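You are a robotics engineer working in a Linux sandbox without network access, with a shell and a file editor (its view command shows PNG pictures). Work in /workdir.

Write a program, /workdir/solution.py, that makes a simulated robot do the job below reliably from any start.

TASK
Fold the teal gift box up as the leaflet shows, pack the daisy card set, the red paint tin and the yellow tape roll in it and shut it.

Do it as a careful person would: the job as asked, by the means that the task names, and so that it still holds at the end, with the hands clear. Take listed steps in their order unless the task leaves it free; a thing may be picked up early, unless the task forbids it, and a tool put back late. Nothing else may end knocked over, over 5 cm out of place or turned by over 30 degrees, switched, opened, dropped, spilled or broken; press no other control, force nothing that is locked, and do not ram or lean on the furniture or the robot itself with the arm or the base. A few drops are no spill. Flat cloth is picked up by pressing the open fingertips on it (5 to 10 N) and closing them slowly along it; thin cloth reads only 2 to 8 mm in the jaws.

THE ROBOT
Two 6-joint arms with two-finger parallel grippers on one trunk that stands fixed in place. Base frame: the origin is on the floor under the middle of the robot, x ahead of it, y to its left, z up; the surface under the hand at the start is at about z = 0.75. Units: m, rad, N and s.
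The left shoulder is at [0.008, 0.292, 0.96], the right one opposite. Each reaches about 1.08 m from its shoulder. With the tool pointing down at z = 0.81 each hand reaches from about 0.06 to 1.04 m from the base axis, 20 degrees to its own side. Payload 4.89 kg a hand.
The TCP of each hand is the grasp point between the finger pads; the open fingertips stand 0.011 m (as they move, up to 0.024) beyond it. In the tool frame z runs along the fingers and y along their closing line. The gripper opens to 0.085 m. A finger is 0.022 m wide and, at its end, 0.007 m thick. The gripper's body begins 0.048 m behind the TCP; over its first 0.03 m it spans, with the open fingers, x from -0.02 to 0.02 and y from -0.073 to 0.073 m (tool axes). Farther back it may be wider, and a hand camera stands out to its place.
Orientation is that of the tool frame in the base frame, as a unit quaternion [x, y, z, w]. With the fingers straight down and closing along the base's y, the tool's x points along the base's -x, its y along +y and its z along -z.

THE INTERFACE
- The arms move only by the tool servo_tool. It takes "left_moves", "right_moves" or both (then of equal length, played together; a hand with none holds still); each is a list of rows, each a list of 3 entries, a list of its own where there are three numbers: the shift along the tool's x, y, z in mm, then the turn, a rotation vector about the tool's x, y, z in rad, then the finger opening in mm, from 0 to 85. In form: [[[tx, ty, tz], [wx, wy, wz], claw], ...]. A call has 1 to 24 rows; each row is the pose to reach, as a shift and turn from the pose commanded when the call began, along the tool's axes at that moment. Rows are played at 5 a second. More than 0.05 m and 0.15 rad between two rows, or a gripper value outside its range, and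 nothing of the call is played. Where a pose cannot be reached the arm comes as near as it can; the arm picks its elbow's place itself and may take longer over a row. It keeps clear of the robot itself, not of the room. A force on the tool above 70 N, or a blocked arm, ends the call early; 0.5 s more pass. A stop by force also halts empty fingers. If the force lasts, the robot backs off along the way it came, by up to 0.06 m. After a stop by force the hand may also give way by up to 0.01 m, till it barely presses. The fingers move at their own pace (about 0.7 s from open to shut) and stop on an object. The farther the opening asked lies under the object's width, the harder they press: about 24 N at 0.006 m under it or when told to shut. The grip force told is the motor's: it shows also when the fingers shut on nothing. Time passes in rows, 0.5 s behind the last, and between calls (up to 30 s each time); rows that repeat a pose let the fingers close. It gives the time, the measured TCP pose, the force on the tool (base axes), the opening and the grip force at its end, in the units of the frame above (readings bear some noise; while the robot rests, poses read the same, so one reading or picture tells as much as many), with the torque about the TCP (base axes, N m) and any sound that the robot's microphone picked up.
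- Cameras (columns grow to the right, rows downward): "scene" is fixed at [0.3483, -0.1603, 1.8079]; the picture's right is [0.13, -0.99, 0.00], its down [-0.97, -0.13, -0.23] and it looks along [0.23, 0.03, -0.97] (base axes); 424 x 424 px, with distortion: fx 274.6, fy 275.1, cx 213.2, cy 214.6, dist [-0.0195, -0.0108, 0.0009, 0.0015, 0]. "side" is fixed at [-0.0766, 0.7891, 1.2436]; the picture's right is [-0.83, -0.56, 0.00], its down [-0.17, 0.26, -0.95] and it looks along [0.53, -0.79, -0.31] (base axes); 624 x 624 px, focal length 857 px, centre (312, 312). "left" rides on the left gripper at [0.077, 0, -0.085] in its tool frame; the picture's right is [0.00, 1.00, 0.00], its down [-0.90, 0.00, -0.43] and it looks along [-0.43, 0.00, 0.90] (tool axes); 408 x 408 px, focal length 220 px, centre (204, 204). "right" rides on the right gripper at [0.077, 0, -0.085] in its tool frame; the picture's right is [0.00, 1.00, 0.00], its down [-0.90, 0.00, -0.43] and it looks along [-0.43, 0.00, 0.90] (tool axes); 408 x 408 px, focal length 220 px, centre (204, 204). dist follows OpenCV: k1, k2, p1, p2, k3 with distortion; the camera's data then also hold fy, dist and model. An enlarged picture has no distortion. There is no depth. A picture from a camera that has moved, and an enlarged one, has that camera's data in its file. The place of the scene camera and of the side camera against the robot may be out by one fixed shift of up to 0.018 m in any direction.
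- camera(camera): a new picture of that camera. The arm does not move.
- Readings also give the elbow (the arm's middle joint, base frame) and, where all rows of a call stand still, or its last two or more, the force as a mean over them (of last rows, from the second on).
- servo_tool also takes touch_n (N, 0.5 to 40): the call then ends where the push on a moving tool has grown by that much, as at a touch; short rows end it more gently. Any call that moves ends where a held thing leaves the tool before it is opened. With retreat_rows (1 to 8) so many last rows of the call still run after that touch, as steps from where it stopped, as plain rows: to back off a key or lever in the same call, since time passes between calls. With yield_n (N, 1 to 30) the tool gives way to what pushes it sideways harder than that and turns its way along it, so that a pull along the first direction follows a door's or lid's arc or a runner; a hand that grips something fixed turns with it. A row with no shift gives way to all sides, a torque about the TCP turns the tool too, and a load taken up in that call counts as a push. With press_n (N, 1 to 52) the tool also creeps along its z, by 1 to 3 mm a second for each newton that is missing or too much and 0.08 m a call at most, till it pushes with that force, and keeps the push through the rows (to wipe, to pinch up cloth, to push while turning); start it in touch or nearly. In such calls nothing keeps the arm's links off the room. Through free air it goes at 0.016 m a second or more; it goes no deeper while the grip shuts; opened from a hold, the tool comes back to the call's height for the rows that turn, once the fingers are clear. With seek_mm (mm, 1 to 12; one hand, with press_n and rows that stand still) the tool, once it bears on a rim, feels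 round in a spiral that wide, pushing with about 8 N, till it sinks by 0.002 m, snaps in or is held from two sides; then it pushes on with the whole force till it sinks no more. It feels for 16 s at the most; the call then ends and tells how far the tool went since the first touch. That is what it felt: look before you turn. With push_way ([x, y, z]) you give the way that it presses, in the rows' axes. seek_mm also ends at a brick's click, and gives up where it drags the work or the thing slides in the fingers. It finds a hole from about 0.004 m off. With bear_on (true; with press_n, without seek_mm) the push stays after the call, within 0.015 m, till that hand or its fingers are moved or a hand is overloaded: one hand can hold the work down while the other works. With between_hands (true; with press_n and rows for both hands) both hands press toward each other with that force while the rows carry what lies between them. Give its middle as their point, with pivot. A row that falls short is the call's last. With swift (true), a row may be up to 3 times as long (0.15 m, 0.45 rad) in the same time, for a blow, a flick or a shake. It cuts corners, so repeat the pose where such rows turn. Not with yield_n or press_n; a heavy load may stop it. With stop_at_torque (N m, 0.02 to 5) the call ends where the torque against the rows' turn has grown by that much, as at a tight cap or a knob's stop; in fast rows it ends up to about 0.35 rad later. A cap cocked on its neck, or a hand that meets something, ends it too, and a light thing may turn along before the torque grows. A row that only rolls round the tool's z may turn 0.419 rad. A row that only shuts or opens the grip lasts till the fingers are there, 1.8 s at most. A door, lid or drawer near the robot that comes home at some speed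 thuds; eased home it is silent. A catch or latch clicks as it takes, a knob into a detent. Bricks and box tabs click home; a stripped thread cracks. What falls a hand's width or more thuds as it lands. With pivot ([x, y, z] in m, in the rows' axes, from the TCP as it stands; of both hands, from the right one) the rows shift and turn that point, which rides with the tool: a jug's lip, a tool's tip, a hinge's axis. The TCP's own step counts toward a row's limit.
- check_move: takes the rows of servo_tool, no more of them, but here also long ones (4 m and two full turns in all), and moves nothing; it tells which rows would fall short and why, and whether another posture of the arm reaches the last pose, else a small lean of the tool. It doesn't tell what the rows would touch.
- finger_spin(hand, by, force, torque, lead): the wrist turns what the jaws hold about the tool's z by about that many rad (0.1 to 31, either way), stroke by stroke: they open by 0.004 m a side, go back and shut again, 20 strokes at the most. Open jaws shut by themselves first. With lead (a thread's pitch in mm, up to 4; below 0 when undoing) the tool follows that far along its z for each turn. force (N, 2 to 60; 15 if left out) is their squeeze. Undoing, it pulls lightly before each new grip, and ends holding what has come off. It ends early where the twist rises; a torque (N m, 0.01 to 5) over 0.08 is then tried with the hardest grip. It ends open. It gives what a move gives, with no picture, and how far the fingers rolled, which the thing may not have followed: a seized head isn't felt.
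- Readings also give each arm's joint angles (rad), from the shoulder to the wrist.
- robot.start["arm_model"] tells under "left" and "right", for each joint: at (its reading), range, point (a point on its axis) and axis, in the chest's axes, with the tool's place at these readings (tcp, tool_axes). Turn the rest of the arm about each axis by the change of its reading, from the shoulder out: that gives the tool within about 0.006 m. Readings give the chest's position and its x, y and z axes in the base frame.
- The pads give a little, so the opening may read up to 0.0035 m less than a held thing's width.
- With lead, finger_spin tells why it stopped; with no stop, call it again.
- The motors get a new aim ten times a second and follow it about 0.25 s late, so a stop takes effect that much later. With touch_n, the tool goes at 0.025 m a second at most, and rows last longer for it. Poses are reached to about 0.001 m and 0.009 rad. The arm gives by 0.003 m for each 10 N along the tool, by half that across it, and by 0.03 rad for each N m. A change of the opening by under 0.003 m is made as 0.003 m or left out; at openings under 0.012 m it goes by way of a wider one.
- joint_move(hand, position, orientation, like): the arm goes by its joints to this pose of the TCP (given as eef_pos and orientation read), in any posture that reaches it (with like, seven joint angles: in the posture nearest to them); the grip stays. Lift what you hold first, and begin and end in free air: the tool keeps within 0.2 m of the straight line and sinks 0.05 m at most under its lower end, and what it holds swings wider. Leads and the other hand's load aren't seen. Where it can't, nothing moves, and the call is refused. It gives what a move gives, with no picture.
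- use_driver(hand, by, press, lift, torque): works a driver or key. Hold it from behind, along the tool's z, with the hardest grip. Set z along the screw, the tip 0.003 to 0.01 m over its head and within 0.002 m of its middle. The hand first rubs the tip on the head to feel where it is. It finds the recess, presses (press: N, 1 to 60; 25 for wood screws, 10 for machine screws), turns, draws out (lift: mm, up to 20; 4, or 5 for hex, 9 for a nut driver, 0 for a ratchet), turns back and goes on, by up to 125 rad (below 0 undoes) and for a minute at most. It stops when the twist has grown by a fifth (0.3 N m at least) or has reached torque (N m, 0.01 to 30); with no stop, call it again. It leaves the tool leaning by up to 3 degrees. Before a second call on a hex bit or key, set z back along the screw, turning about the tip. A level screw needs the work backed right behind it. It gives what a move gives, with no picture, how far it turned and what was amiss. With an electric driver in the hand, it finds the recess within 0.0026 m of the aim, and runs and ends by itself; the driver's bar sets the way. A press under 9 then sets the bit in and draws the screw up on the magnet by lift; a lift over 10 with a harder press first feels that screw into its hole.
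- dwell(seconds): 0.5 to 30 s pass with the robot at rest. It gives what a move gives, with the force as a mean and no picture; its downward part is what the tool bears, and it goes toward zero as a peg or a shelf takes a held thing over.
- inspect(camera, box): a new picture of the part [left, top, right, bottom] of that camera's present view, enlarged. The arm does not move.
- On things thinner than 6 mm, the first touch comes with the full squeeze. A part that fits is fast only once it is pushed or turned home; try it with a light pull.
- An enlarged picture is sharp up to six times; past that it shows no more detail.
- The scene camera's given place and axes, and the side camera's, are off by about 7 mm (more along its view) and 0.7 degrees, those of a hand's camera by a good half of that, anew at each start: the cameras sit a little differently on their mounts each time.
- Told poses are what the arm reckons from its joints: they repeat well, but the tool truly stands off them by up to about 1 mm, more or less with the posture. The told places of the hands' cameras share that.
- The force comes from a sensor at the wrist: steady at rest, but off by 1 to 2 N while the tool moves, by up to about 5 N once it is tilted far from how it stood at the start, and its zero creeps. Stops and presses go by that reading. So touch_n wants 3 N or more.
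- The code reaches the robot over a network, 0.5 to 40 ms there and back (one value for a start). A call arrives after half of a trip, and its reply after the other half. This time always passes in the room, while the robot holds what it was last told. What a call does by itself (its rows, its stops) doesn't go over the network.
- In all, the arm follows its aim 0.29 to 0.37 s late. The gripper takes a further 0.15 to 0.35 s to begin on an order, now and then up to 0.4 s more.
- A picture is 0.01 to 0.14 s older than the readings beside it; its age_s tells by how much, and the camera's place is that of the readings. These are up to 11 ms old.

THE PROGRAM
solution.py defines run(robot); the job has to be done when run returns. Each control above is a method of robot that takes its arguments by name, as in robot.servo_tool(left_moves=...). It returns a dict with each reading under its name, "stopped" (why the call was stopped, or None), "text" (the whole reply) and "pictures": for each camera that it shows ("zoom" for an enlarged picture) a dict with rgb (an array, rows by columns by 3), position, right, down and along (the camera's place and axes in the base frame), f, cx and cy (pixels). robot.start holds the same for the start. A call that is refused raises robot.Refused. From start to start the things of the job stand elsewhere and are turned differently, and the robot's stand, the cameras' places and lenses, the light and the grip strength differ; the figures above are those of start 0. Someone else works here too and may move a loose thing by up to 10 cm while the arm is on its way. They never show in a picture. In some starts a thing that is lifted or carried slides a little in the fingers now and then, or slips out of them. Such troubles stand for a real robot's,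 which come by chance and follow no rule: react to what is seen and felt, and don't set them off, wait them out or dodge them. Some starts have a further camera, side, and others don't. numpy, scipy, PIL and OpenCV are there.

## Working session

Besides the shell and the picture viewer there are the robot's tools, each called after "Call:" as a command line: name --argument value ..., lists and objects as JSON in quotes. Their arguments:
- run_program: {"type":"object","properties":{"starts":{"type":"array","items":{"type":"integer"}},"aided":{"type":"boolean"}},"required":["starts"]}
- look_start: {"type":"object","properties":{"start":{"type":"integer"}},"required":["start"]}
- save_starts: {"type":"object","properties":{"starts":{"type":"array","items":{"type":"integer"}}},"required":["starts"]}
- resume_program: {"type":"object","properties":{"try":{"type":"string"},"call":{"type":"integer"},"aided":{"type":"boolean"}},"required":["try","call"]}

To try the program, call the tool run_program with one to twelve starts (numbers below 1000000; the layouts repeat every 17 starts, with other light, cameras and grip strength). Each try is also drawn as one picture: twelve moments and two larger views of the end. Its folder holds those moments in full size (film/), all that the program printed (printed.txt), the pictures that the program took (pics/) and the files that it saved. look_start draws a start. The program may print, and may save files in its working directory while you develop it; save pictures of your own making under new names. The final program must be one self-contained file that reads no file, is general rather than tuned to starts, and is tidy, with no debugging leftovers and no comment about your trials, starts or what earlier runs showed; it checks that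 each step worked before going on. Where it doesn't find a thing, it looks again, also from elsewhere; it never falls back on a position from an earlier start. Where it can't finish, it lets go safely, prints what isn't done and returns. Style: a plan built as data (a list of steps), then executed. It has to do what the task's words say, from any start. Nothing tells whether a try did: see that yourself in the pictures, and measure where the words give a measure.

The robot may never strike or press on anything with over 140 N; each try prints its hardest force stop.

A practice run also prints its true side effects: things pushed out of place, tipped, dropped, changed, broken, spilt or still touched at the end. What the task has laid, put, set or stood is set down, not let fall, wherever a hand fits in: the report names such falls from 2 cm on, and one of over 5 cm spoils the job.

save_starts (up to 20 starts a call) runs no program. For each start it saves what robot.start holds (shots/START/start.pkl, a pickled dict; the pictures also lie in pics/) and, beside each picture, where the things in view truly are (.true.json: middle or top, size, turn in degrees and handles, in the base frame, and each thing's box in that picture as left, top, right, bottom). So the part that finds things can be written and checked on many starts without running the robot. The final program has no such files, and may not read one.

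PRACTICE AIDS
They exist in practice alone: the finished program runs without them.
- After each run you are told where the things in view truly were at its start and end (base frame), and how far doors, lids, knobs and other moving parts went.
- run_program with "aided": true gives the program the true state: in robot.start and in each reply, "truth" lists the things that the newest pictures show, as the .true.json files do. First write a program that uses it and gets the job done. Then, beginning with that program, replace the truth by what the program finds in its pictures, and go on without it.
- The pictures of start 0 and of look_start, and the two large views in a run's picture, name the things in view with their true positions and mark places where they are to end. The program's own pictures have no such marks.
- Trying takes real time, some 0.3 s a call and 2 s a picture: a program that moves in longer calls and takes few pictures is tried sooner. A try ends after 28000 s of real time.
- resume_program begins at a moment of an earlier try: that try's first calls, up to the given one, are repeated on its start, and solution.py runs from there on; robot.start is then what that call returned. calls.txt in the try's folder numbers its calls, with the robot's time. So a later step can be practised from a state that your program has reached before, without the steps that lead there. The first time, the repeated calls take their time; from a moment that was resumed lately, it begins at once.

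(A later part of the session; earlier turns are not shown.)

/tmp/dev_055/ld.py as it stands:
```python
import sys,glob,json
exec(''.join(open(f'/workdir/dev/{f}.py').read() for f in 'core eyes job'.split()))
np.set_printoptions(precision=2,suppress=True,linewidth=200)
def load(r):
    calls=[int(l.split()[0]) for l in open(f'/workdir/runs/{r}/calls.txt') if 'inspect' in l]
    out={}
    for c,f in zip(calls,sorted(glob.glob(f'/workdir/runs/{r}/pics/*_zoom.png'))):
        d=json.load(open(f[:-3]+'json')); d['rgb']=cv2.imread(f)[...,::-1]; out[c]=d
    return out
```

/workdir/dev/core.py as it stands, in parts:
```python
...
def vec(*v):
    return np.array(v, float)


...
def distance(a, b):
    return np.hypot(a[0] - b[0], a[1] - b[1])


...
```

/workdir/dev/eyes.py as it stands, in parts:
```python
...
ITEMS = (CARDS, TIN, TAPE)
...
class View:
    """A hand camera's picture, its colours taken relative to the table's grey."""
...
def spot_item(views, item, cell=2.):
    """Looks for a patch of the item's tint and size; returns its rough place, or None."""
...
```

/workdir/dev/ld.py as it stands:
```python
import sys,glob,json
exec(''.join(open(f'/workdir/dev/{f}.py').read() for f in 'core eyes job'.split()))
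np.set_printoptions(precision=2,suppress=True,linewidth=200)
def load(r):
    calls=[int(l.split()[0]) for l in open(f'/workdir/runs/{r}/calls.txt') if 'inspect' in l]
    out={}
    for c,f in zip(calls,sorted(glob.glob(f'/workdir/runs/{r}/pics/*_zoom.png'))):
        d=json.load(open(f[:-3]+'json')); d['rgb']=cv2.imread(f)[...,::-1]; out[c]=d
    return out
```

```bash
cd /workdir && sed -n 400,800p solution.py
```

```text
        for mount in mounts:
            mount[:] = trial_mounts(state)[id(mount)]
    return Place(*state[:2], wrap(state[2])), (np.abs(misses(state)) < 1.2).sum() / sum(e[3] for e in edges)


def search_near(view, faces, place):
    """Within a hand's breadth of a place, where the box's outline has teal on its inside and table on its outside."""
    points, normals = view.outline(faces, place, 3)
    shifts = vec(*[(x, y, 0) for x in range(-120, 121, 5) for y in range(-120, 121, 5)])
    teal, table = view.mask('teal'), view.mask('table')
    best = (0, place)
    for yaw in place.yaw + np.arange(-30, 31, 3) if len(points) else ():
        pixels = view.pixels(placed(place._replace(yaw=yaw), points) + shifts[:, None])
        score = sum(view.sample(teal, pixels - m * normals) * view.sample(table, pixels + m * normals) for m in (4, 8)).mean(1)
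        best = max(best, (score.max(), Place(*(place[:2] + shifts[score.argmax(), :2]), yaw)))
    return best[1]


def spot_blank(views, cell=5.):
    """Searches the whole table for the flat blank; returns its rough place, or None."""
    teal = sum(view.from_above('teal', CARD, cell) for view in views)
    evidence = np.clip(2 * teal - sum(view.from_above('table', CARD, cell) for view in views), -1, 1)
    half = int(290 / cell)
    evidence = np.pad(evidence, half)
    best = (0, None)
    for yaw in range(-180, 180, 4):
        shape = np.zeros((2 * half + 1,) * 2, np.float32)
        for panel in PANELS.values():
            cv2.fillPoly(shape, [np.round(panel.outline @ about(UP, yaw)[:2, :2].T / cell + half).astype(np.int32)], 1)
        _, score, _, at = cv2.minMaxLoc(cv2.matchTemplate(evidence, shape / shape.sum(), cv2.TM_CCORR))
        best = max(best, (score, Place(*(MAP_CORNER + cell * vec(*at)), yaw)), key=lambda b: b[0])
    return best[1] if best[0] > .6 else None


def spot_item(views, item, cell=2.):
    """Looks for a patch of the item's tint and size; returns its rough place, or None."""
    best = (28, None)
    for view in views:
        patches = (view.from_above(item.tint, item.height, cell) > .4).astype(np.uint8)
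        patches = cv2.morphologyEx(patches, cv2.MORPH_CLOSE, np.ones((5, 5)))
        for contour in cv2.findContours(patches, cv2.RETR_EXTERNAL, cv2.CHAIN_APPROX_SIMPLE)[0]:
            middle, (a, b), yaw = cv2.minAreaRect(contour)
            misfit = abs(max(a, b) * cell - item.length) + abs(min(a, b) * cell - item.width)
            if misfit < best[0] and cv2.contourArea(cv2.convexHull(contour)) > .7 * a * b:
                best = (misfit, Place(*(MAP_CORNER + cell * vec(*middle)), wrap(yaw + 90 * (a < b), 180)))
    return best[1]


# ---------------------------------------------------------------- the job

HOME = Place(570., 45., 0.)
LID_HOME = Place(585., 45., -1.)
MIDDLE = vec(0, 50, 0)
OWN_SIDE = {'left': 90., 'right': -90.}
ELBOW_ROOM = 290.  # a hand that points down cannot come nearer to its shoulder
SQUEEZE = 5.  # how far under an item's width the fingers are sent
STANDBY = {'left': vec(500, 420, 970), 'right': vec(440, -450, 1000)}
LOOKOUTS = ({'left': (600, 150), 'right': (600, -330)}, {'left': (520, 520), 'right': (480, -150)},
            {'left': (720, 0), 'right': (430, -520)})
PARKING = {'left': ((430, 470), (430, 575), (430, 675), (545, 580)),
           'right': ((450, -480), (340, -520), (450, -600), (340, -630))}
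BERTHS = {CARDS: Place(43, 2, 90), TIN: Place(-35, 27, 0), TAPE: Place(-38, -26, 90)}
DRAG_POINTS = (((0, -130), (0, 245)), ((-112, 0), (112, 0)), ((-110, -88), (100, 180)), ((110, -88), (-100, 180)))
FRONT = ('front wall', 'wall top', 'inner wall')
LID = ('back wall', 'lid', 'flap', 'left wing', 'right wing')
# The angles of the three front creases, the finger's distance down the inner wall and the hand's lean, while it is rolled.
ROLL = ((25, 8, 47, 18, 46), (45, 10, 53, 22, 46), (60, 12, 57, 24, 46), (72, 14, 62, 25, 46), (81, 16, 66, 25.5, 45),
        (90, 20, 70, 26, 37), (90, 28, 78, 26.5, 30), (90, 35, 86, 28, 23), (90, 43, 93, 30, 17), (90, 50, 100, 32, 11),
        (90, 55, 110, 33, 5), (90, 58, 122, 33, 0))
SIDE = {'left': -1, 'right': 1}


def other(hand):
    return 'left' if hand == 'right' else 'right'


class Job:
    def __init__(self, robot):
        self.robot = robot
        self.arms = Arms(robot)
        self.mounts = {h: np.zeros(6) for h in HANDS}
        self.box, self.folds, self.unsure = None, {}, set()
        self.items, self.anchor, self.loaded = {}, {}, set()

    def at(self, x, y, z=0.):
        """A point of the box's frame in the base frame."""
        return placed(self.box, np.stack(np.broadcast_arrays(x, y, z), -1))

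    def way(self, angle):
        return heading(self.box.yaw + angle)

    def attitude(self, camera, lean=0., toward=0.):
        return attitude(self.box.yaw + camera, lean, self.box.yaw + toward)

    # ------------------------------------------------------------ looking

    def view(self, hand):
        self.arms.go(hand, self.arms.aim[hand])
        rows, columns = self.robot.start['pictures'][hand]['rgb'].shape[:2]
        reply = self.robot.inspect(camera=hand, box=[0, 0, columns, rows])
        return View(reply['pictures']['zoom'], self.mounts[hand])

    def stand_by(self, *hands):
        goals = {h: tip_pose(STANDBY[h], attitude(180)) for h in hands if distance(self.arms.tip(h), STANDBY[h]) > 30}
        if goals:
            self.arms.fly(goals, self.headroom())

    def survey(self, items=ITEMS, box=True):
        """Looks over the table from high up, and from further places for whatever is still missing."""
        views = []
        for lookout in LOOKOUTS:
            self.arms.fly({h: Pose(vec(*lookout[h], 1200), attitude(OWN_SIDE[h]), 85) for h in HANDS}, self.headroom() + 60)
            views += [self.view(h) for h in HANDS]
            found = {item.name: spot_item(views, item) for item in items}
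            if box:
                found['box'] = spot_blank(views)
            if all(found.values()):
                self.items.update({item: found[item.name] for item in items})
                if box:
                    self.box = fit_outline(views, self.model(), found['box'], 'teal')[0]
                return
        raise Trouble('not seen anywhere: the ' + ', the '.join(name for name in found if not found[name]))

    def model(self):
        return box_faces(self.folds, self.unsure)

    def expect(self, angles):
        """Notes where panels should stand by now, without yet trusting their outlines."""
        self.folds.update(angles)
        self.unsure.update(angles)

    def headroom(self):
        return TABLE + (195 if self.folds.get('back wall') else 95)

    def overlook(self, hand, turn=0., shift=0., height=250.):
        if other(hand) not in self.arms.pressing:
            self.stand_by(other(hand))
        side = OWN_SIDE[hand] + turn
        front = 0 if self.folds.get('front wall') else 25
        over = self.at(0, front, height) + heading(side) * (100 + shift)
        self.arms.fly({hand: Pose(over, attitude(side), 85)}, self.headroom())
        return self.view(hand)

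    def locate(self, hand):
        """Finds the box's exact place, from higher up if it is not where it was; returns the picture."""
        self.follow()
        for height in (250, 400, 250):
            view = self.overlook(hand, height=height)
            place, share = fit_outline([view], self.model(), self.box, 'teal')
            if share < .55:
                place, share = fit_outline([view], self.model(), search_near(view, self.model(), self.box), 'teal')
            if share > .4:
                self.box = place
                if height == 250:
                    return view
            elif height > 250 and not self.folds:
                self.survey(())
        raise Trouble('the box was not found in the shape that it should have by now')

    def calibrate(self):
        """The flat blank, seen from opposite sides and two heights, tells how each camera sits on its hand."""
        views = [self.overlook(h, *spot) for h in HANDS[::-1] for spot in ((0, 0, 250), (180, -30, 250), (180, -110, 120))]
        for _ in range(2):
            self.box, share = fit_outline(views, self.model(), self.box, 'teal', list(self.mounts.values()))
        return share > .6

    # ------------------------------------------------------------ the three things

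    def slide(self, hand, path, height, press, above=8., lean=0., **guard):
        """Slides a thing of this height along a path on the table, with a fingertip `press` mm below its first touch."""
        A = self.arms
        self.stand_by(other(hand))
        lean = np.clip((ELBOW_ROOM + 15 - distance(path[0], SHOULDER[hand])) / 3.5, lean, 30)
        outward = bearing(SHOULDER[hand], path[0])
        A.fly({hand: tip_pose(path[0] + (height + above) * UP, attitude(outward + 180, lean, outward))}, self.headroom())
        A.feel(hand, -(above + 6) * UP)
        A.go(hand, A.shifted(hand, -press * UP))
        A.move({hand: [A.shifted(hand, p - path[0]) for p in path[1:]]}, step=14, **guard)
        A.go(hand, A.shifted(hand, 30 * UP))

    def hand_for(self, place):
        return 'left' if place.y > 0 or place.y > -250 and distance(place, SHOULDER['left']) < 850 else 'right'

    @staticmethod
    def grasp(hand, item, place, floor, room=-SQUEEZE, turn=None):
        """Fingers across the item's width, the camera toward the hand's own shoulder; the roll allows any turn from that."""
        back = bearing(place, SHOULDER[hand]) + (15 if hand == 'left' else -15)
        camera = back + (turn if item is TAPE and turn is not None else wrap(place.yaw - back, 180))
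        return tip_pose(placed(place, (0, 0, floor + 5)), attitude(camera), item.width)._replace(grip=min(85, item.width + room))

    def floor_at(self, place):
        return CARD if self.folds and (np.abs(local(self.box, placed(place, (0, 0, 0)))[:2]) < (90, 68)).all() else 0.

    def see(self, view, item):
        rough = spot_item([view], item)
        if rough:
            place, share = fit_outline([view], item_faces(item, self.floor_at(rough)), rough, item.tint)
            self.items[item] = place if share > .4 else rough
        return rough is not None

    def neighbours(self, item):
        """Points along the outlines of the other items and of the tray."""
        things = [(i, place) for i, place in self.items.items() if i is not item] + [(t, self.box) for t in TRAY if self.folds]
        return np.concatenate([placed(place, rim(thing)) for thing, place in things])

    def free_grasp(self, hand, item):
        """The roomiest grasp whose fingers come down clear of everything else, or None."""
        place, neighbours = self.items[item], self.neighbours(item)
        for room in (22, 14, 8):
            for turn in (0, 30, -30, 60, -60, 90) if item is TAPE else (0,):
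                grasp = self.grasp(hand, item, place, self.floor_at(place), room, turn)
                across, beyond = np.abs((neighbours - grasp.p) @ grasp.R)[:, :2].T - [[0], [grasp.grip / 2]]
                if not ((across < 13) & (-3 < beyond) & (beyond < 13)).any():
                    return grasp

    def free(self, hand, item):
        """Slides an item away from what hems it in, and from the shoulder.

        The roll would tip and wedge under a pressing finger, so it is drawn by a finger's corner that hangs in its hole."""
        place, neighbours = self.items[item], self.neighbours(item)
        length = 20 if self.floor_at(place) else 45

        def merit(angle):
            way = heading(angle)
            gaps = [min(30, cdist(placed(place, rim(item)) + step * way, neighbours).min()) for step in (8, length)]
            return 3 * gaps[0] + gaps[1] + min(ELBOW_ROOM + 40, distance(place[:2] + length * way[:2], SHOULDER[hand]))

        shift = length * heading(max(range(0, 360, 20), key=merit))
        inward, press, lean = (6, -2, 20) if item is TAPE else (0, 3, 0)
        start = placed(place, (0, 0, 0)) + inward * heading(bearing(place, SHOULDER[hand]))
        self.slide(hand, [start, start + shift], self.floor_at(place) + item.height, press, 30, lean, touch_n=12)
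        self.items[item] = Place(*(place[:2] + shift[:2]), place.yaw)

    def take(self, hand, item, grasp):
        """Comes down as far as it can, closes and lifts a little; tells whether the item came along."""
        A = self.arms
        A.go(hand, grasp._replace(p=grasp.p + 70 * UP))
        if A.move({hand: grasp}, step=6, touch_n=6):
            A.go(hand, A.shifted(hand, 4 * UP))
        A.grip(hand, item.width - SQUEEZE)
        A.go(hand, A.shifted(hand, 30 * UP), step=15, hold=1)
        if self.holds(hand, item):
            self.loaded.add(hand)
            return True
        A.feel(hand, -30 * UP, 6, 6)
        A.grip(hand, grasp.grip)
        return False

    def pick(self, item):
        """Takes an item wherever it lies now, sliding it free where need be; returns the hand."""
        misses = 0
        for _ in range(8):
            place = self.items[item]
            hand = self.hand_for(place)
            self.stand_by(other(hand))
            self.arms.fly({hand: self.grasp(hand, item, place._replace(x=max(place.x, 320)), 140, 85, 0)}, self.headroom())
            view = self.view(hand)
            if item not in [i for i in ITEMS if self.see(view, i)]:
                self.survey([item], box=False)
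            elif distance(self.items[item], place) < 25:
                grasp = self.free_grasp(hand, item)
                if grasp is None or misses == 2 or distance(grasp.p, SHOULDER[hand]) < ELBOW_ROOM:
                    self.free(hand, item)
                    misses = 0
                elif self.take(hand, item, grasp):
                    return hand
                else:
                    misses += 1
        raise Trouble('the %s could not be picked up' % item.name)

    def holds(self, hand, item):
        return abs(self.arms.pose(hand).grip - item.width) < SQUEEZE - 2

    def carry(self, hand, item, place, height):
        """Carries low, so that an item that slips does not fall far; tells whether it is still held."""
        self.arms.fly({hand: self.grasp(hand, item, place, height)}, TABLE + height)
        if not self.holds(hand, item):
            self.loaded.discard(hand)
        return hand in self.loaded

    def set_down(self, hand, item, place, floor):
        """Lowers till the item stands and lets go; tells whether it stood at the expected level."""
        A = self.arms
        goal = self.grasp(hand, item, place, floor)
        if not A.move({hand: goal._replace(p=goal.p + 30 * UP)}, step=15):
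            A.move({hand: goal._replace(p=goal.p - 8 * UP)}, step=4, touch_n=4)
        level = A.pose(hand).p[2] - goal.p[2]
        held = self.holds(hand, item)
        A.grip(hand, item.width + 6)
        self.loaded.discard(hand)
        A.go(hand, A.shifted(hand, 55 * UP), step=15)
        self.items[item] = place
        return held and level < 12

    def drag_path(self):
        start, end = self.at(*MIDDLE), placed(HOME, MIDDLE)
        return [start, vec(min(start[0], end[0]), end[1], TABLE), end]

    def in_the_way(self, place):
        """Whether a thing there would be met by the blank on its way, or by the hands that fold it."""
        path = self.drag_path()
        middles = np.concatenate([np.linspace(a, b, 20) for a, b in zip(path, path[1:])])
        beyond = np.abs((placed(place, (0, 0, 0)) - middles) @ about(UP, self.box.yaw))[:, :2] - (130, 215)
        gap = np.linalg.norm(np.maximum(beyond, 0), axis=1)
        return distance(place, path[-1]) < 340 or gap.min() < min(gap[0] - 3, 70) or gap[0] == 0

    def park(self, item):
        """Puts an item aside; one from the far half of the table is first drawn in, clear of the leaflet."""
        hand = self.pick(item)
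        spots = [Place(*s, 0) for s in np.roll(PARKING[hand], -ITEMS.index(item), 0)]
        free = [s for s in spots if all(distance(s, p) > 90 for i, p in self.items.items() if i is not item)]
        spot = min(free or spots, key=self.in_the_way)
        route = [self.items[item]._replace(x=HOME.x)] * int(self.items[item].x > HOME.x + 30) + [spot]
        return all(self.carry(hand, item, place, 32) for place in route) and self.set_down(hand, item, spot, 0)

    def clear(self):
        """Puts aside whatever is in the way, till a fresh look finds nothing there."""
        for _ in range(6):
            self.survey()
            hindering = [item for item in ITEMS[::-1] if self.in_the_way(self.items[item])]
            if not hindering:
                return True
            for item in hindering:
                if not self.park(item):
                    break
        return False

    def pack(self, item):
        """Carries an item low round the open lid, then over a side wall to its berth."""
        hand = self.pick(item)
        x, y, _ = local(self.box, self.arms.tip(hand))
        lane = 175 if x > 0 and y > -110 else -175
        route = [] if abs(x) < 90 and abs(y) < 70 else [(lane, np.clip(y, -150, 320)), (lane, BERTHS[item].y)]
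        berth = Place(*self.at(*BERTHS[item][:2])[:2], self.box.yaw + BERTHS[item].yaw)
        laid = (all(self.carry(hand, item, Place(*self.at(*point)[:2], self.items[item].yaw), 32) for point in route)
                and self.carry(hand, item, berth, 55) and self.set_down(hand, item, berth, CARD))
        return self.packed(self.locate('left'), item) and laid

    def packed(self, view, item):
        if not self.see(view, item):
            return False
        x, y, _ = local(self.box, placed(self.items[item], footprint(item))).T
        return np.abs(x).max() < 83 and -54 < y.min() and y.max() < 62

    def check_contents(self):
        """Packs anew whatever does not lie inside the tray."""
        view = self.locate('left')
        missing = [item for item in ITEMS if not self.packed(view, item)]
        for item in missing:
            self.pack(item)
        return not missing

    # ------------------------------------------------------------ bringing the blank

    def drag(self):
        path = self.drag_path()
        self.slide('left' if path[0][1] > -150 else 'right', path, CARD, 5)

    def swivel(self):
        """Turns the blank toward its working heading under one fingertip of each hand."""
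        A = self.arms
        options = []
        for pair in DRAG_POINTS:
            for left, right in (pair, pair[::-1]):
                line = self.at(*left) - self.at(*right)
                off = wrap(np.degrees(np.arctan2(line[1], line[0])) - 90)
                if abs(off) < 55:
                    turn = np.clip(wrap(HOME.yaw - self.box.yaw), -55 - off, 55 - off)
                    options.append((round(abs(turn)) - abs(off + turn / 2) / 100, turn, left, right))
        _, turn, *points = max(options)
        start, end = self.at(*MIDDLE), placed(HOME, MIDDLE)

        def pose(point, part, z):
            p = start + part * (end - start) + about(UP, self.box.yaw + part * turn) @ (vec(*point, z) - MIDDLE)
            return tip_pose(p, attitude(180 + turn * (part - .5)))

        A.fly({h: pose(p, 0, 10) for h, p in zip(HANDS, points)}, 830)
        level = {}
        for hand in HANDS:
            A.feel(hand, -14 * UP)
            level[hand] = A.tip(hand)[2] - TABLE - 5
        parts = np.linspace(0, 1, 2 + int(abs(turn) / 4))
        A.move({h: [pose(p, part, level[h]) for part in parts] for h, p in zip(HANDS, points)}, step=14)
        A.move({h: A.shifted(h, 30 * UP) for h in HANDS})
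        self.box = Place(*(end - about(UP, self.box.yaw + turn) @ MIDDLE)[:2], self.box.yaw + turn)

    def bring(self):
        for _ in range(7):
            off = placed(HOME, MIDDLE) - self.at(*MIDDLE)
            if np.linalg.norm(off) < 10 and abs(wrap(self.box.yaw - HOME.yaw)) < 3:
                return True
            if np.linalg.norm(off) > 60:
                self.drag()
                self.box = Place(*(self.box[:2] + off[:2]), self.box.yaw)
            else:
                self.swivel()
            self.locate('left')
        return False

    # ------------------------------------------------------------ the tray
```

```bash
cd /workdir && sed -n 800,1185p solution.py
```

```text
    def follow(self):
        """The box creeps together with the finger that holds it down."""
        for hand in self.arms.pressing:
            tip = self.arms.tip(hand)
            self.box = Place(*(self.box[:2] + (tip - self.anchor[hand])[:2]), self.box.yaw)
            self.anchor[hand] = tip

    def press(self, hand, pose, force):
        A = self.arms
        A.fly({hand: pose._replace(p=pose.p + 12 * UP)}, 850)
        if not A.feel(hand, -17 * UP):
            raise Trouble('the holding hand did not meet the card')
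        A.bear(hand, force)
        self.anchor[hand] = A.tip(hand)

    def pin(self, hand, y):
        """Once the tray stands, the fingers are spread, so that work on the lid cannot turn it."""
        spread = 60 if self.folds.get('front wall') == 90 else 0
        self.press(hand, tip_pose(self.at(0, y, 4), self.attitude(OWN_SIDE[hand], 30, OWN_SIDE[hand]), spread), 40)

    def hold(self, hand, y):
        """Has this hand hold the box's floor down, unless it does so already."""
        if hand not in self.arms.pressing:
            self.locate(hand)
            self.pin(hand, y)
            self.locate(other(hand))

    def prise(self, hand, hinge, out, length):
        """Lifts a flat flap by friction on its cut edge, far enough that it stays off the table."""
        A = self.arms
        u, R = self.way(out), self.attitude(90)
        face = -PAD * np.sign(R[:, 1] @ u)

        def pose(r, a, z):
            return tip_pose(self.at(*hinge) + r * cos(a) * u + (z + r * sin(a)) * UP, R, 0, face)

        A.fly({hand: pose(length + 12, 0, 5)}, 830)
        zero = A.force(hand)
        for _ in range(8):
            A.go(hand, [pose(length + 12, 0, 5)] + [pose(length + 8, 0, -1.5)] * 3 + [pose(length - 6, 0, -1.5)], step=6, hold=2)
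            push = (A.force(hand) - zero) @ u
            r = length - 6 - np.clip((17 - push) / 2.5, -2, 3)
            A.go(hand, [pose(r, 0, -1.5)] * 2 + [pose(r - min(a / 20, 1), a, 0) for a in np.linspace(8, 48, 6)], hold=1)
            load = np.linalg.norm(A.force(hand) - zero)
            A.go(hand, pose(length + 14, 28, 4), step=12)
            self.follow()
            if load > 3.5:
                break

    def scoop_pose(self, hinge, out, camera, r, a, lean, grip):
        """The lower finger of the open hand under a flap that stands at this angle."""
        u, R = self.way(out), self.attitude(camera, lean, out)
        p = self.at(*hinge, CARD / 2) + (r * cos(a) + CARD / 2 * sin(a)) * u + (r * sin(a) - CARD / 2 * cos(a)) * UP
        p[2] = max(p[2], TABLE + 4.5 * (a < 90))
        return tip_pose(p, R, grip, grip / 2 * np.sign(R[:, 1] @ u))

    def fold_side(self, side):
        """Card springs back by about half, so the side goes nearly flat onto the floor to stand upright after."""
        A = self.arms
        self.hold('right', -20)
        hinge, out = (91.4 * SIDE[side], 20), 90 - 90 * SIDE[side]
        pose = lambda r, a: self.scoop_pose(hinge, out, 90, r, a, np.clip((180 - a) / 2, 8, 40), 40)
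        self.prise('left', hinge, out, 38.4)
        A.go('left', [pose(52, 25), pose(46, 0)])
        way = [pose(32.4, 0)] + [pose(32.4 + max(0, a - 130) / 15, a) for a in np.linspace(15, 176, 18)]
        A.go('left', way + [way[-1]._replace(p=way[-1].p - 7 * UP)], step=8, hold=2)
        A.go('left', [pose(32.4, a) for a in np.linspace(161, 75, 6)] + [pose(53, 60)], step=12)
        self.expect({side + ' side': 84, side + ' front ear': -38, side + ' back ear': -38})
        if self.locate('left').shows('teal', self.at(116 * SIDE[side], np.arange(-10, 41, 10.))) > .3:
            return False
        self.unsure.remove(side + ' side')
        return True

    def fold_ear(self, side, end):
        """One finger sweeps the ear round and pinches it to its side, which the other finger backs."""
        A = self.arms
        hand, sense = ('left', 1) if end == 'back' else ('right', -1)
        self.hold(other(hand), -20 if end == 'back' else 35)
        along, inward, R = self.way(90 * sense), -SIDE[side] * self.way(0), self.attitude(90 * sense)
        root = self.at(91.4 * SIDE[side], 65.7 * sense, 15)

        def pose(a, grip=None, gap=0., lift=0.):
            off = max(11 * abs(sin(a)) + max(4.5 * cos(a), 0), 7 * abs(sin(a)) + 11.5 * cos(a)) + CARD / 2 + gap
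            deep = 27 * sin(a) - off * cos(a)
            grip = grip or deep + 1
            return tip_pose(root + (27 * cos(a) + off * sin(a)) * along + (deep - grip / 2) * inward + lift * UP, R, grip)

        A.fly({hand: pose(-55, 45, 5, 45)}, 830)
        A.go(hand, pose(-55, 45, 5), step=15)
        A.go(hand, [pose(a, 45) for a in np.linspace(-55, 115, 13)] + [pose(115)] * 2
             + [pose(a) for a in np.linspace(125, 153, 5)], step=10, hold=3)
        A.go(hand, [pose(a, 45) for a in (153, 135, 110, 85)] + [pose(70, 45, 4), pose(70, 45, 4, 45)], step=20)
        name = '%s %s ear' % (side, end)
        self.expect({name: 85})
        outline = np.c_[PANELS[name].outline, [CARD / 2] * 5]
        edge = np.r_[np.linspace(*outline[1:3], 8)[3:], np.linspace(*outline[2:4], 6)[1:]]
        angle = self.locate(hand).fold_angle(self.box, self.folds, name, edge, range(46, 135, 3))
        return angle is not None and angle > 72

    def slip_under(self, hand, before, under, wall, pivot, axis, camera, tilt):
        """The other hand tips the box up by a wall, so that a finger of this one gets under a panel that lies flat."""
        A = self.arms

        def pinch(a, grip):
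            T = about(UP, self.box.yaw) @ about(axis, a)
            return tip_pose(self.at(*pivot) + T @ (wall - pivot), T @ attitude(camera), grip)

        tipping = other(hand)
        A.fly({tipping: pinch(0, 36), hand: before}, 850)
        A.grip(tipping, 0)
        for mover, pose, step in ((tipping, pinch(tilt, 0), 8), (hand, under, 15)):
            A.go(mover, pose, step=step, turn=3, hold=1)
            if A.pose(tipping).grip < CARD / 2:
                A.go(hand, before, step=15)
                raise Trouble('the box slipped out of the %s hand' % tipping)
        A.move({tipping: pinch(1, 0)}, step=8, turn=3, hold=1, patience=0)
        A.grip(tipping, 36)

    def front_pose(self, y, z, lean, grip, across=0.):
        """A pose by its fingertips' place, inward from the front wall's crease and up from the table."""
        return tip_pose(self.at(0, -69.1 + y, z), self.attitude(180, lean, -90), grip, across)

    def raise_front(self):
        """Stands the front wall up and breaks the inner wall's crease, which pushing alone would leave straight."""
        A = self.arms
        self.locate('right')
        outer = lambda y, z, lean: self.front_pose(y, z, lean, 50, -25)

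        def pinched(wall, inner, grip=0):
            return self.front_pose(-45 * cos(wall) - 4 * cos(inner), 1.5 + 45 * sin(wall) + 4 * sin(inner), 90 - inner, grip)

        self.slip_under('right', outer(-100, 5, 45), outer(-66, 5, 45), vec(-93.5, 0, 18), vec(93, 0, 0), (0, 1, 0), 90, 9)
        self.pin('left', 35)
        A.go('right', outer(-55, 6, 45), step=15)
        A.go('right', [outer(-50 * cos(a), 1.5 + 50 * sin(a), min(45, 90 - a)) for a in np.linspace(10, 80, 8)], step=10, hold=1)
        A.go('right', [pinched(80, 80, 14), pinched(80, 80)], step=5, hold=5)
        caught = A.pose('right').grip > CARD / 2
        if caught:
            A.go('right', [pinched(a, 110 - a * 3 / 8) for a in np.linspace(80, 0, 11)], step=8, hold=2)
            A.go('right', [pinched(a, 105 + a / 5) for a in np.linspace(0, 48, 5)] + [pinched(40, 90)], step=10)
        A.grip('right', 36)
        A.go('right', A.shifted('right', 50 * UP), step=15)
        self.expect(dict(zip(FRONT, (25, 8, 47))))
        self.locate('right')
        return caught

    def roll_front(self):
        """Rolls the inner wall over the ears, pinches it to the front wall and presses till its tabs click."""
        A = self.arms
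        self.hold('left', 35)

        def inner(wall, top, down, r, lean):
            a, b = wall + top, wall + top + down
            y = -38 * cos(wall) - 6.9 * cos(a) - r * cos(b) - 1.5 * sin(b)
            z = 1.5 + 38 * sin(wall) + 6.9 * sin(a) + r * sin(b) - 1.5 * cos(b)
            grip = (y + 1.5) / cos(lean) if wall == 90 else 35
            return self.front_pose(y, z, lean, grip, grip / 2)

        A.clicks = 0
        A.fly({'right': self.front_pose(-82, 35, 46, 35, 17.5)}, 830)
        A.go('right', [inner(*shape) for shape in ROLL[:6]], step=8, hold=1)
        for shapes in (ROLL[6:8], ROLL[8:10], ROLL[10:]):
            A.go('right', [inner(*shape) for shape in shapes], step=2.5, hold=2)
        A.go('right', A.aim['right']._replace(grip=0), hold=10)
        self.follow()
        locked = A.clicks > 0 or 2 * CARD < A.pose('right').grip < 7 * CARD and self.click()
        if not locked:
            self.pin('left', 35)
        A.grip('right', 36 if locked else 70)
        A.go('right', A.shifted('right', 70 * UP), step=12)
        A.ease('left')
        if locked:
            self.folds.update({name: 90 for name in PANELS if name not in LID})
            self.unsure.clear()
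        return locked

    def click(self):
        """While the right hand pinches the two walls, the left presses on their top; easing the pinch lets the tabs drop."""
        A = self.arms
        self.press('left', tip_pose(self.at(69, -68, 47), self.attitude(90, 33, 22)), 50)
        for _ in range(3):
            A.go('right', A.shifted('right', 1.2 * self.way(-90))._replace(grip=13), hold=5)
            if A.clicks:
                return True
            A.go('right', A.shifted('right', -1.2 * self.way(-90))._replace(grip=0), hold=5)
        return False

    # ------------------------------------------------------------ the lid

    def on_lid(self, slope, point, R, grip, lies=None):
        """A pose given in the frame of the raised lid: x across, y away from the back wall's crease, z to its inside."""
        turned, lies = (about(UP, self.box.yaw) @ about((1, 0, 0), a) for a in (slope, lies or slope))
        return tip_pose(self.at(0, 69.1, 1.5) + lies @ point, turned @ R, grip)

    def shift_tray(self):
        """Takes the tray by its front wall to where both wings of the lid are in reach."""
        A = self.arms
        pinch = lambda grip: tip_pose(self.at(0, -65.6, 18), self.attitude(180), grip)
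        self.locate('right')
        A.fly({'right': pinch(36)}, 850)
        A.grip('right', 0)
        self.box = LID_HOME
        A.go('right', pinch(0), step=10, turn=3, hold=1)
        A.grip('right', 36)
        self.locate('right')
        return distance(self.box, LID_HOME) < 12 and abs(self.box.yaw - LID_HOME.yaw) < 4

    def raise_back(self):
        """One hand tips the tray back, which lets the other get a finger under the lid and swing it up."""
        A = self.arms
        self.locate('right')
        scoop = lambda r, a: self.scoop_pose((0, 69.1), 90, 180, r, a, min(45, 90 - a), 50)
        self.slip_under('left', scoop(225, 0), scoop(178, 0), vec(0, -65.6, 18), vec(0, -70.6, 0), (1, 0, 0), 180, 7)
        self.pin('right', 10)
        A.go('left', [scoop(176 - a / 5, a) for a in np.linspace(5, 98, 14)], hold=1)
        A.go('left', [scoop(160, a) for a in np.linspace(90, 40, 6)] + [scoop(230, 40)])
        self.expect({'back wall': 40, **{name: 0 for name in LID[1:]}})
        wing_edges = vec(*[(x, y, CARD) for x in (-117.4, 117.4) for y in range(165, 196, 10)])
        view = self.locate('left')
        return view.shows('teal', placed(self.box, folded('lid', wing_edges, {'back wall': 33}))) > .7

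    def lid_flap(self, name):
        """A point of the crease, its axis, the way out from it and how the hand comes at it, in the lid's frame."""
        if name == 'flap':
            return vec(0, 167, 0), vec(1, 0, 0), vec(0, 1, 0), attitude(180, 90, 90)
        side = SIDE[name.split()[0]]
        return vec(87 * side, 139, 0), vec(0, -side, 0), vec(side, 0, 0), about(UP, -20 * side) @ attitude(180, 90, 90)

    def bend(self, name, angle):
        """Pinches a wing or the flap and turns it about its crease."""
        A = self.arms
        self.hold('right', 10)
        root, axis, out, R = self.lid_flap(name)
        r, slopes = (5, (60, 35)) if name == 'flap' else (20, (67, 64))

        def pose(a, grip, away=0., lies=None):
            T = about(axis, a)
            return self.on_lid(np.interp(a, (35, angle), slopes), root + T @ out * (r + away), T @ R, grip, lies)

        A.fly({'left': pose(0, 76, 50 - r, 42)}, 930)
        A.go('left', [pose(0, 76, 3, 42), pose(0, 24)], step=12)
        A.grip('left', 0)
        A.go('left', [pose(a, 0) for a in np.linspace(0, angle, 16)], turn=8.4, hold=1)
        caught = A.pose('left').grip > CARD / 2
        rest = .52 * angle
        A.go('left', [pose(a, 0) for a in np.linspace(angle, rest, 8)], turn=8.4)
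        A.go('left', pose(rest, 26), hold=3)
        A.go('left', pose(rest, 26, 45), step=15)
        self.folds[name] = rest
        return caught

    def squeeze(self, name):
        """Presses a bent wing flat onto the lid, so that it springs back to a right angle."""
        A = self.arms
        self.hold('right', 10)
        root, axis, out, R = self.lid_flap(name)

        def pose(a, spare=0., away=0., lies=None):
            cant = min(60, (180 - a) / 2)
            T = about(axis, -cant)
            touch = about(axis, a) @ (23 * out - CARD / 2 * UP)
            grip = (touch[2] + CARD / 2) / cos(cant)
            middle = touch + T @ (10 * out - (grip - spare * (not lies)) / 2 * UP) + away * out
            return self.on_lid(70, root + middle, T @ R, max(0, grip + spare), lies)

        A.fly({'left': pose(44, 52, 45, 32)}, 930)
        A.go('left', [pose(44, 52, 0, lies) for lies in (28, 43, 56)] + [pose(44, 30), pose(44, 2)], step=12, hold=1)
        A.go('left', [pose(a) for a in np.linspace(55, 100, 5)], step=6, hold=1)
        A.go('left', [pose(a) for a in np.linspace(110, 160, 6)] + [pose(172), pose(172)._replace(grip=0)], step=6, hold=3)
        doubled = 1.5 * CARD < A.pose('left').grip < 3 * CARD
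        A.go('left', [pose(a, 4) for a in (150, 125, 100)] + [pose(85, 40, 5, 40), pose(85, 40, 45, 36)], step=12)
        self.folds[name] = 94
        return doubled

    def lid_pose(self, wall, lid, along, press=0.):
        """One finger on the lid's outside and the other behind the back wall, with the two at these slopes."""
        y = 69.1 + 39.1 * cos(wall) + along * cos(lid) + (CARD / 2 - press) * sin(lid)
        z = 1.5 + 39.1 * sin(wall) + along * sin(lid) - (CARD / 2 - press) * cos(lid)
        return tip_pose(self.at(0, y, z), self.attitude(180, min(192 - lid, 38), 90), 55, -27.5 - PAD * (lid < 150))

    def flap_pose(self, lid, flap, press=0.):
        """Closed fingertips on the flap's outside."""
        a = lid + flap
        y = 69.1 + 127.8 * cos(lid) + 16 * cos(a) + (CARD / 2 - press) * sin(a)
        z = 40.6 + 127.8 * sin(lid) + 16 * sin(a) - (CARD / 2 - press) * cos(a)
        return tip_pose(self.at(0, y, z), self.attitude(180, 65, -90), 0, PAD * (a > 245))

    def shut(self):
        """The flap's own spring against the inner wall keeps the lid shut, so it is bent no further than needed."""
        A = self.arms
        self.locate('left')
        before = lambda y, z: self.front_pose(y, z, 65, 0)
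        tuck = 93 if self.folds.get('lid') else 89
        A.fly({'left': self.lid_pose(30, 30, 175)}, self.headroom())
        self.press('right', self.front_pose(8, 40, 30, 0), 25)
        A.go('left', [self.lid_pose(30, 30, 116)] + [self.lid_pose(min(a - 4, 91), a, np.interp(a, (100, 135), (116, 60)))
                                                     for a in np.linspace(45, 135, 9)], step=20, hold=1)
        self.follow()
        A.ease('right')
        A.go('right', before(-46, 75), step=15)
        A.go('left', [self.lid_pose(90, a, 55) for a in (143, 152, 162)], step=8, hold=2)
        A.go('right', [self.flap_pose(162, 50, -12), self.flap_pose(162, 50)], step=12)
        A.go('right', [self.flap_pose(162, a, (a - 50) / 10) for a in np.linspace(60, tuck, 5)], step=4, hold=1)
        A.move({'left': [self.lid_pose(90, a, 55, 2) for a in (166, 169)] + [self.lid_pose(90, 172, 55, 3)],
                'right': [self.flap_pose(a, tuck, 4) for a in (166, 169)]}, step=2, hold=1)
        A.go('right', before(-41, 70), step=6)
        A.move({'left': self.lid_pose(90, 180, 55, 5)}, step=3, hold=2, touch_n=20)
        A.go('left', [A.shifted('left', 4 * self.way(90)), A.shifted('left', 4 * self.way(90) + 60 * UP)], step=6)
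        view = self.overlook('left', 90, 20, 170)
        sprung_open = spot_item([view], TIN)
        self.expect(dict(zip(LID, (52, 48, 40) if sprung_open else (87, 93, 86))))
        self.locate('left')
        above_far_side = self.at(88, np.arange(-55, -14, 10.), 52)
        return not sprung_open and view.shows('teal', above_far_side) < .3

    def back_off(self):
        """Sets down what is carried, opens both hands and takes them straight up."""
        A = self.arms
        for hand in sorted(HANDS, key=lambda h: h in A.pressing):
            A.ease(hand)
            room = 14 if hand in self.loaded else 50
            if hand in self.loaded:
                self.loaded.remove(hand)
                A.feel(hand, (TABLE - A.tip(hand)[2]) * UP, step=5)
            A.aim[hand] = A.pose(hand)
            A.move({hand: A.aim[hand]._replace(grip=min(85, A.aim[hand].grip + room))}, hold=4)
            A.move({hand: A.shifted(hand, max(0, TABLE + 120 - A.tip(hand)[2]) * UP)}, step=12)

    def retire(self):
        self.stand_by(*HANDS)
        return all(self.arms.tip(hand)[2] > self.headroom() for hand in HANDS)


# ---------------------------------------------------------------- the plan

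Step = namedtuple('Step', 'what skill args tries', defaults=((), 4))
PLAN = [
    Step('clear the way for the blank', Job.clear),
    Step('bring the blank in front of the robot', Job.bring),
    Step('clear the room around the blank', Job.clear),
    Step('line up the hand cameras', Job.calibrate),
    *[Step('fold up the %s side' % side, Job.fold_side, (side,)) for side in SIDE],
    *[Step('fold in the %s %s ear' % (side, end), Job.fold_ear, (side, end)) for end in ('back', 'front') for side in SIDE],
    Step('raise the front wall', Job.raise_front),
    Step('roll the inner wall over till its tabs click', Job.roll_front),
    Step('move the tray into reach', Job.shift_tray),
    Step('raise the back wall', Job.raise_back),
    Step('bend the left wing', Job.bend, ('left wing', 120)),
    Step('fold in the left wing', Job.squeeze, ('left wing',)),
    Step('bend the right wing', Job.bend, ('right wing', 120)),
    Step('fold in the right wing', Job.squeeze, ('right wing',)),
    Step('fold in the flap', Job.bend, ('flap', 97)),
    *[Step('pack the ' + item.name, Job.pack, (item,), tries=7) for item in ITEMS],
    Step('see that all three lie in the box', Job.check_contents),
    Step('shut the lid', Job.shut),
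    Step('take the hands clear', Job.retire),
]


def attempt(job, skill, *args):
    """Returns what was amiss, or None."""
    try:
        return None if skill(job, *args) else 'its check failed'
    except Exception as trouble:
        return str(trouble) or type(trouble).__name__


def perform(job, step):
    """Does a step, and after letting go does it again if its own check fails; returns what stayed amiss, or None."""
    for _ in range(step.tries):
        amiss = attempt(job, step.skill, *step.args)
        if not amiss:
            break
        attempt(job, Job.back_off)
    return amiss


def run(robot):
    job = Job(robot)
    for number, step in enumerate(PLAN):
        amiss = perform(job, step)
        if amiss:
            perform(job, PLAN[-1])
            print('Not done: %s (%s).' % (', '.join(s.what for s in PLAN[number:-1]), amiss))
            return
```

```bash
cd /workdir && ls runs | grep '^062' ; r=$(ls runs | grep '^062' | head -1); ls runs/$r; head -30 runs/$r/calls.txt; wc -l runs/062*/calls.txt; wc -c runs/062*/printed.txt
```

```text
062_start3010
062_start3012
062_start3014
062_start3016
062_start3017
062_start3018
062_start3019
062_start3020
062_start3021
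062_start3023
062_start3025
062_start3034
calls.txt
film
film.png
pics
printed.txt
solution.py
1 3.9 s servo_tool
2 4.7 s servo_tool
3 4.7 s inspect
4 5.6 s servo_tool
5 5.6 s inspect
6 9.8 s servo_tool
7 13.6 s servo_tool
8 14.5 s servo_tool
9 14.5 s inspect
10 15.8 s servo_tool
11 19.3 s servo_tool
12 21.5 s servo_tool
13 22.8 s servo_tool
14 25.4 s servo_tool
15 29.2 s servo_tool
16 30.1 s servo_tool
17 32.6 s servo_tool
18 34.6 s servo_tool
19 36.1 s servo_tool
20 38.7 s servo_tool
21 42.5 s servo_tool
22 43.4 s servo_tool
23 43.4 s inspect
24 44.7 s servo_tool
25 48.2 s servo_tool
26 50.4 s servo_tool
27 51.6 s servo_tool
28 54.3 s servo_tool
29 58.7 s servo_tool
30 59.6 s servo_tool
   394 runs/062_start3010/calls.txt
   366 runs/062_start3012/calls.txt
   387 runs/062_start3014/calls.txt
   391 runs/062_start3016/calls.txt
   387 runs/062_start3017/calls.txt
   391 runs/062_start3018/calls.txt
   390 runs/062_start3019/calls.txt
   426 runs/062_start3020/calls.txt
   363 runs/062_start3021/calls.txt
   367 runs/062_start3023/calls.txt
   399 runs/062_start3025/calls.txt
   397 runs/062_start3034/calls.txt
  4658 total
0 runs/062_start3010/printed.txt
0 runs/062_start3012/printed.txt
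0 runs/062_start3014/printed.txt
0 runs/062_start3016/printed.txt
0 runs/062_start3017/printed.txt
0 runs/062_start3018/printed.txt
0 runs/062_start3019/printed.txt
0 runs/062_start3020/printed.txt
0 runs/062_start3021/printed.txt
0 runs/062_start3023/printed.txt
0 runs/062_start3025/printed.txt
0 runs/062_start3034/printed.txt
0 total
```

```bash
cd /workdir && cat > /tmp/b.py <<'EOF'
exec(open('/workdir/dev/ld.py').read())
import os
for r in sorted(os.listdir('runs')):
    if not r.startswith('062'): continue
    P=load(r); cs=sorted(P); out=[]
    for c in cs:
        p=P[c]; z=p['position'][2]
        if z>1.25: out.append('%d:S'%c); continue
        if .995<z<1.012 and c!=cs[-2] and c != cs[-1]:
            v=View(p,np.zeros(6)); d=v.axes[2]; tcp=v.eye+vec(d[0],d[1],0)/np.hypot(d[0],d[1])*77
            S=[(distance(s,tcp),i.tint[0],s) for i in ITEMS for s in [spot_item([v],i)] if s]
            k=min(S) if S else None
            out.append('%d:%s(%d,%d;d%d)'%(c,k[1].upper(),k[2].x,k[2].y,k[0]) if k else '%d:-'%c)
    print(r[-4:],' '.join(out)); print()
EOF
python3 /tmp/b.py
```

```text
3010 3:S 5:S 9:Y(700,-158;d1) 23:R(698,15;d4) 37:P(599,3;d3) 51:S 53:S 57:S 59:S 94:S 96:S 99:S 101:S 308:P(429,471;d4) 326:R(429,576;d3) 345:Y(451,-600;d4)

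3012 3:S 5:S 9:R(630,151;d11) 23:P(452,108;d13) 36:S 38:S 69:S 71:S 278:P(432,466;d17) 296:R(429,571;d7) 315:Y(533,-369;d12)

3014 3:S 5:S 9:R(619,128;d2) 19:R(650,91;d47) 22:R(651,90;d1) 35:P(512,133;d7) 48:S 50:S 94:S 96:S 303:P(430,470;d8) 320:R(429,575;d2) 338:Y(529,-386;d10)

3016 3:S 5:S 9:Y(464,-143;d11) 23:R(464,11;d3) 37:P(586,74;d1) 49:S 51:S 54:S 56:S 90:S 92:S 95:S 97:S 305:P(429,470;d2) 324:R(429,575;d2) 342:Y(430,673;d2)

3017 3:S 5:S 9:R(675,3;d15) 24:P(429,-247;d3) 37:S 39:S 42:S 44:S 77:S 79:S 290:P(449,-478;d4) 309:R(428,575;d53) 313:R(429,576;d7) 331:Y(313,-401;d7) 339:Y(351,-397;d8)

3018 3:S 5:S 9:R(680,19;d5) 22:P(409,-72;d5) 35:S 37:S 41:S 43:S 75:S 77:S 80:S 82:S 291:P(432,473;d4) 300:P(425,379;d92) 303:P(426,379;d4) 322:R(431,578;d9) 343:Y(619,-419;d4)

3019 3:S 5:S 9:Y(473,-238;d4) 22:R(657,71;d4) 36:P(546,99;d1) 49:S 51:S 55:S 57:S 92:S 94:S 97:S 99:S 308:P(430,471;d2) 327:R(430,576;d2) 344:Y(428,673;d2)

3020 3:S 5:S 9:Y(432,-5;d8) 22:R(641,-49;d3) 36:P(527,62;d3) 45:S 47:S 50:S 52:S 56:P(511,124;d8) 70:S 72:S 75:S 77:S 110:S 112:S 115:S 117:S 325:P(429,468;d6) 345:R(430,574;d1) 364:Y(430,672;d3) 381:Y(409,99;d3)

3021 3:S 5:S 9:R(642,48;d4) 23:P(405,43;d6) 37:S 39:S 70:S 72:S 279:P(429,473;d11) 297:R(431,573;d3) 315:Y(451,-442;d6)

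3023 3:S 5:S 9:R(715,37;d2) 22:P(566,43;d1) 35:S 37:S 69:S 71:S 280:P(427,471;d22) 298:R(430,576;d2) 317:Y(617,-394;d3)

3025 3:S 5:S 10:R(564,72;d3) 19:S 21:S 25:R(529,178;d3) 38:P(308,-58;d12) 52:S 54:S 86:S 88:S 297:P(432,472;d20) 314:P(409,92;d1) 332:R(430,575;d0) 350:Y(416,-315;d6)

3034 3:S 5:S 9:R(666,-1;d10) 24:P(433,-246;d3) 38:S 40:S 44:S 46:S 80:S 82:S 85:S 87:S 299:P(451,-483;d7) 318:R(430,572;d4) 338:Y(314,-405;d5) 347:Y(352,-402;d7)
```

```bash
cd /workdir && cat > /tmp/c.py <<'EOF'
exec(open('/workdir/dev/ld.py').read())
W={'3014':[9,19],'3018':[291,300],'3020':[36,56,364,381],'3025':[10,25,297,314]}
T=[]
for s,cs in W.items():
    P=load('062_start'+s)
    for c in cs:
        im=cv2.resize(np.ascontiguousarray(P[c]['rgb'][...,::-1]),(300,300)); cv2.putText(im,'%s call %d'%(s,c),(4,18),0,.6,(0,0,255),2); T.append(im)
cv2.imwrite('/tmp/repicks.png',np.vstack([np.hstack(T[i:i+4]) for i in (0,4,8)]))
EOF
python3 /tmp/c.py; for a in "3014 8 23" "3018 290 304" "3020 35 46" "3020 363 382" "3025 9 20" "3025 296 315"; do set -- $a; echo "== $1"; sed -n "$2,$3p" runs/062_start$1/calls.txt | tr '\n' ';' | sed 's/servo_tool/sv/g'; echo; done
```

```text
== 3014
8 15.5 s sv;9 15.6 s inspect;10 16.9 s sv;11 20.4 s sv;12 21.2 s sv;13 23.4 s sv;14 24.6 s sv;15 26.6 s sv;16 28.8 s sv;17 31.0 s sv;18 31.9 s sv;19 31.9 s inspect;20 34.0 s sv;21 34.8 s sv;22 34.8 s inspect;23 36.2 s sv;
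== 3018
290 640.2 s sv;291 640.2 s inspect;292 641.7 s sv;293 645.2 s sv;294 647.5 s sv;295 648.8 s sv;296 650.7 s sv;297 653.0 s sv;298 656.5 s sv;299 657.4 s sv;300 657.4 s inspect;301 660.0 s sv;302 660.9 s sv;303 661.0 s inspect;304 663.1 s sv;
== 3020
35 71.5 s sv;36 71.6 s inspect;37 73.7 s sv;38 77.2 s sv;39 79.5 s sv;40 80.8 s sv;41 82.7 s sv;42 85.4 s sv;43 90.0 s sv;44 90.9 s sv;45 90.9 s inspect;46 91.9 s sv;
== 3020
363 780.2 s sv;364 780.3 s inspect;365 781.7 s sv;366 785.2 s sv;367 787.7 s sv;368 789.0 s sv;369 792.3 s sv;370 797.7 s sv;371 799.6 s sv;372 802.9 s sv;373 803.8 s sv;374 803.9 s inspect;375 805.7 s sv;376 806.6 s sv;377 808.9 s sv;378 809.8 s sv;379 813.3 s sv;380 814.2 s sv;381 814.3 s inspect;382 815.7 s sv;
== 3025
9 17.3 s sv;10 17.4 s inspect;11 18.8 s sv;12 22.3 s sv;13 24.8 s sv;14 26.1 s sv;15 28.0 s sv;16 31.3 s sv;17 36.4 s sv;18 37.3 s sv;19 37.4 s inspect;20 38.3 s sv;
== 3025
296 658.4 s sv;297 658.5 s inspect;298 661.9 s sv;299 665.4 s sv;300 667.9 s sv;301 669.2 s sv;302 671.3 s sv;303 674.0 s sv;304 675.0 s sv;305 679.6 s sv;306 680.5 s sv;307 680.6 s inspect;308 682.4 s sv;309 683.3 s sv;310 685.6 s sv;311 686.5 s sv;312 690.6 s sv;313 691.5 s sv;314 691.5 s inspect;315 692.9 s sv;
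```

View /tmp/repicks.png

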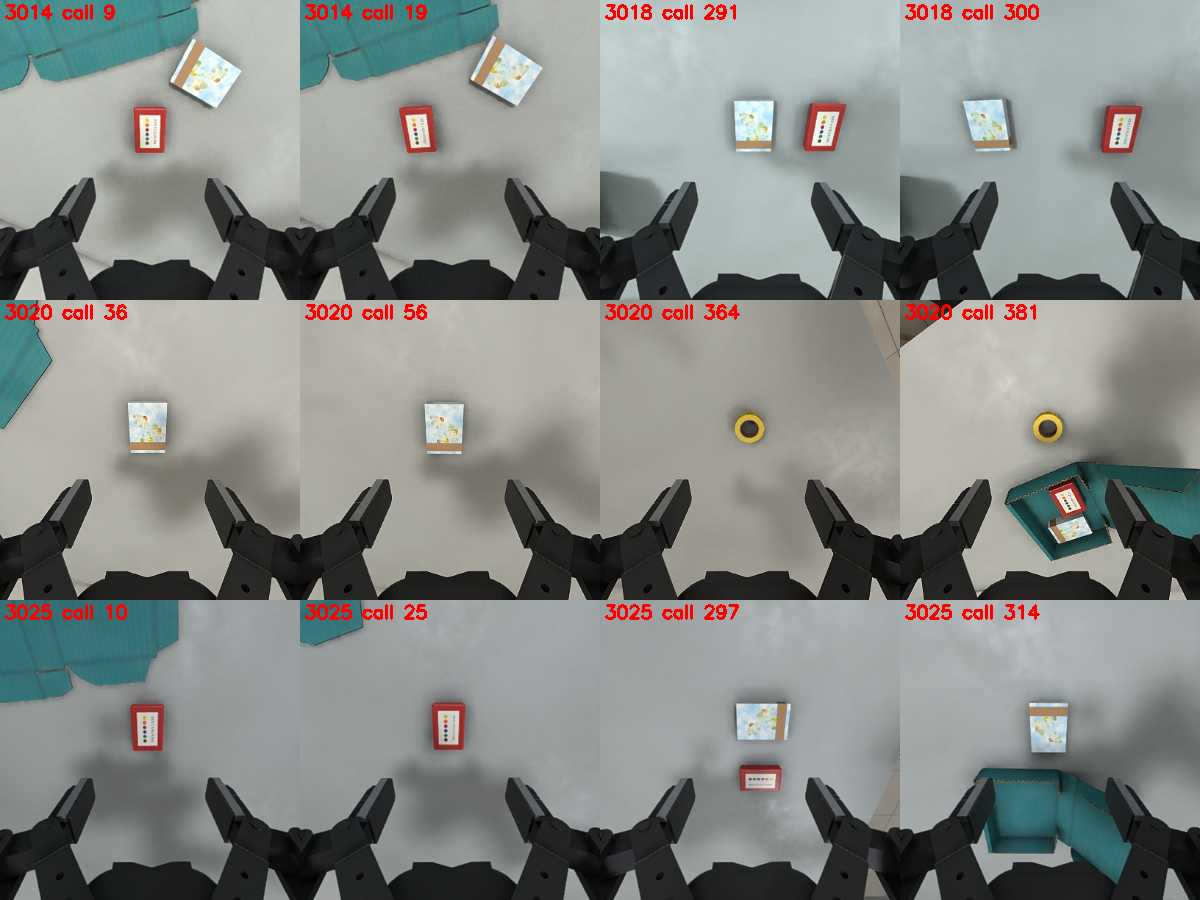

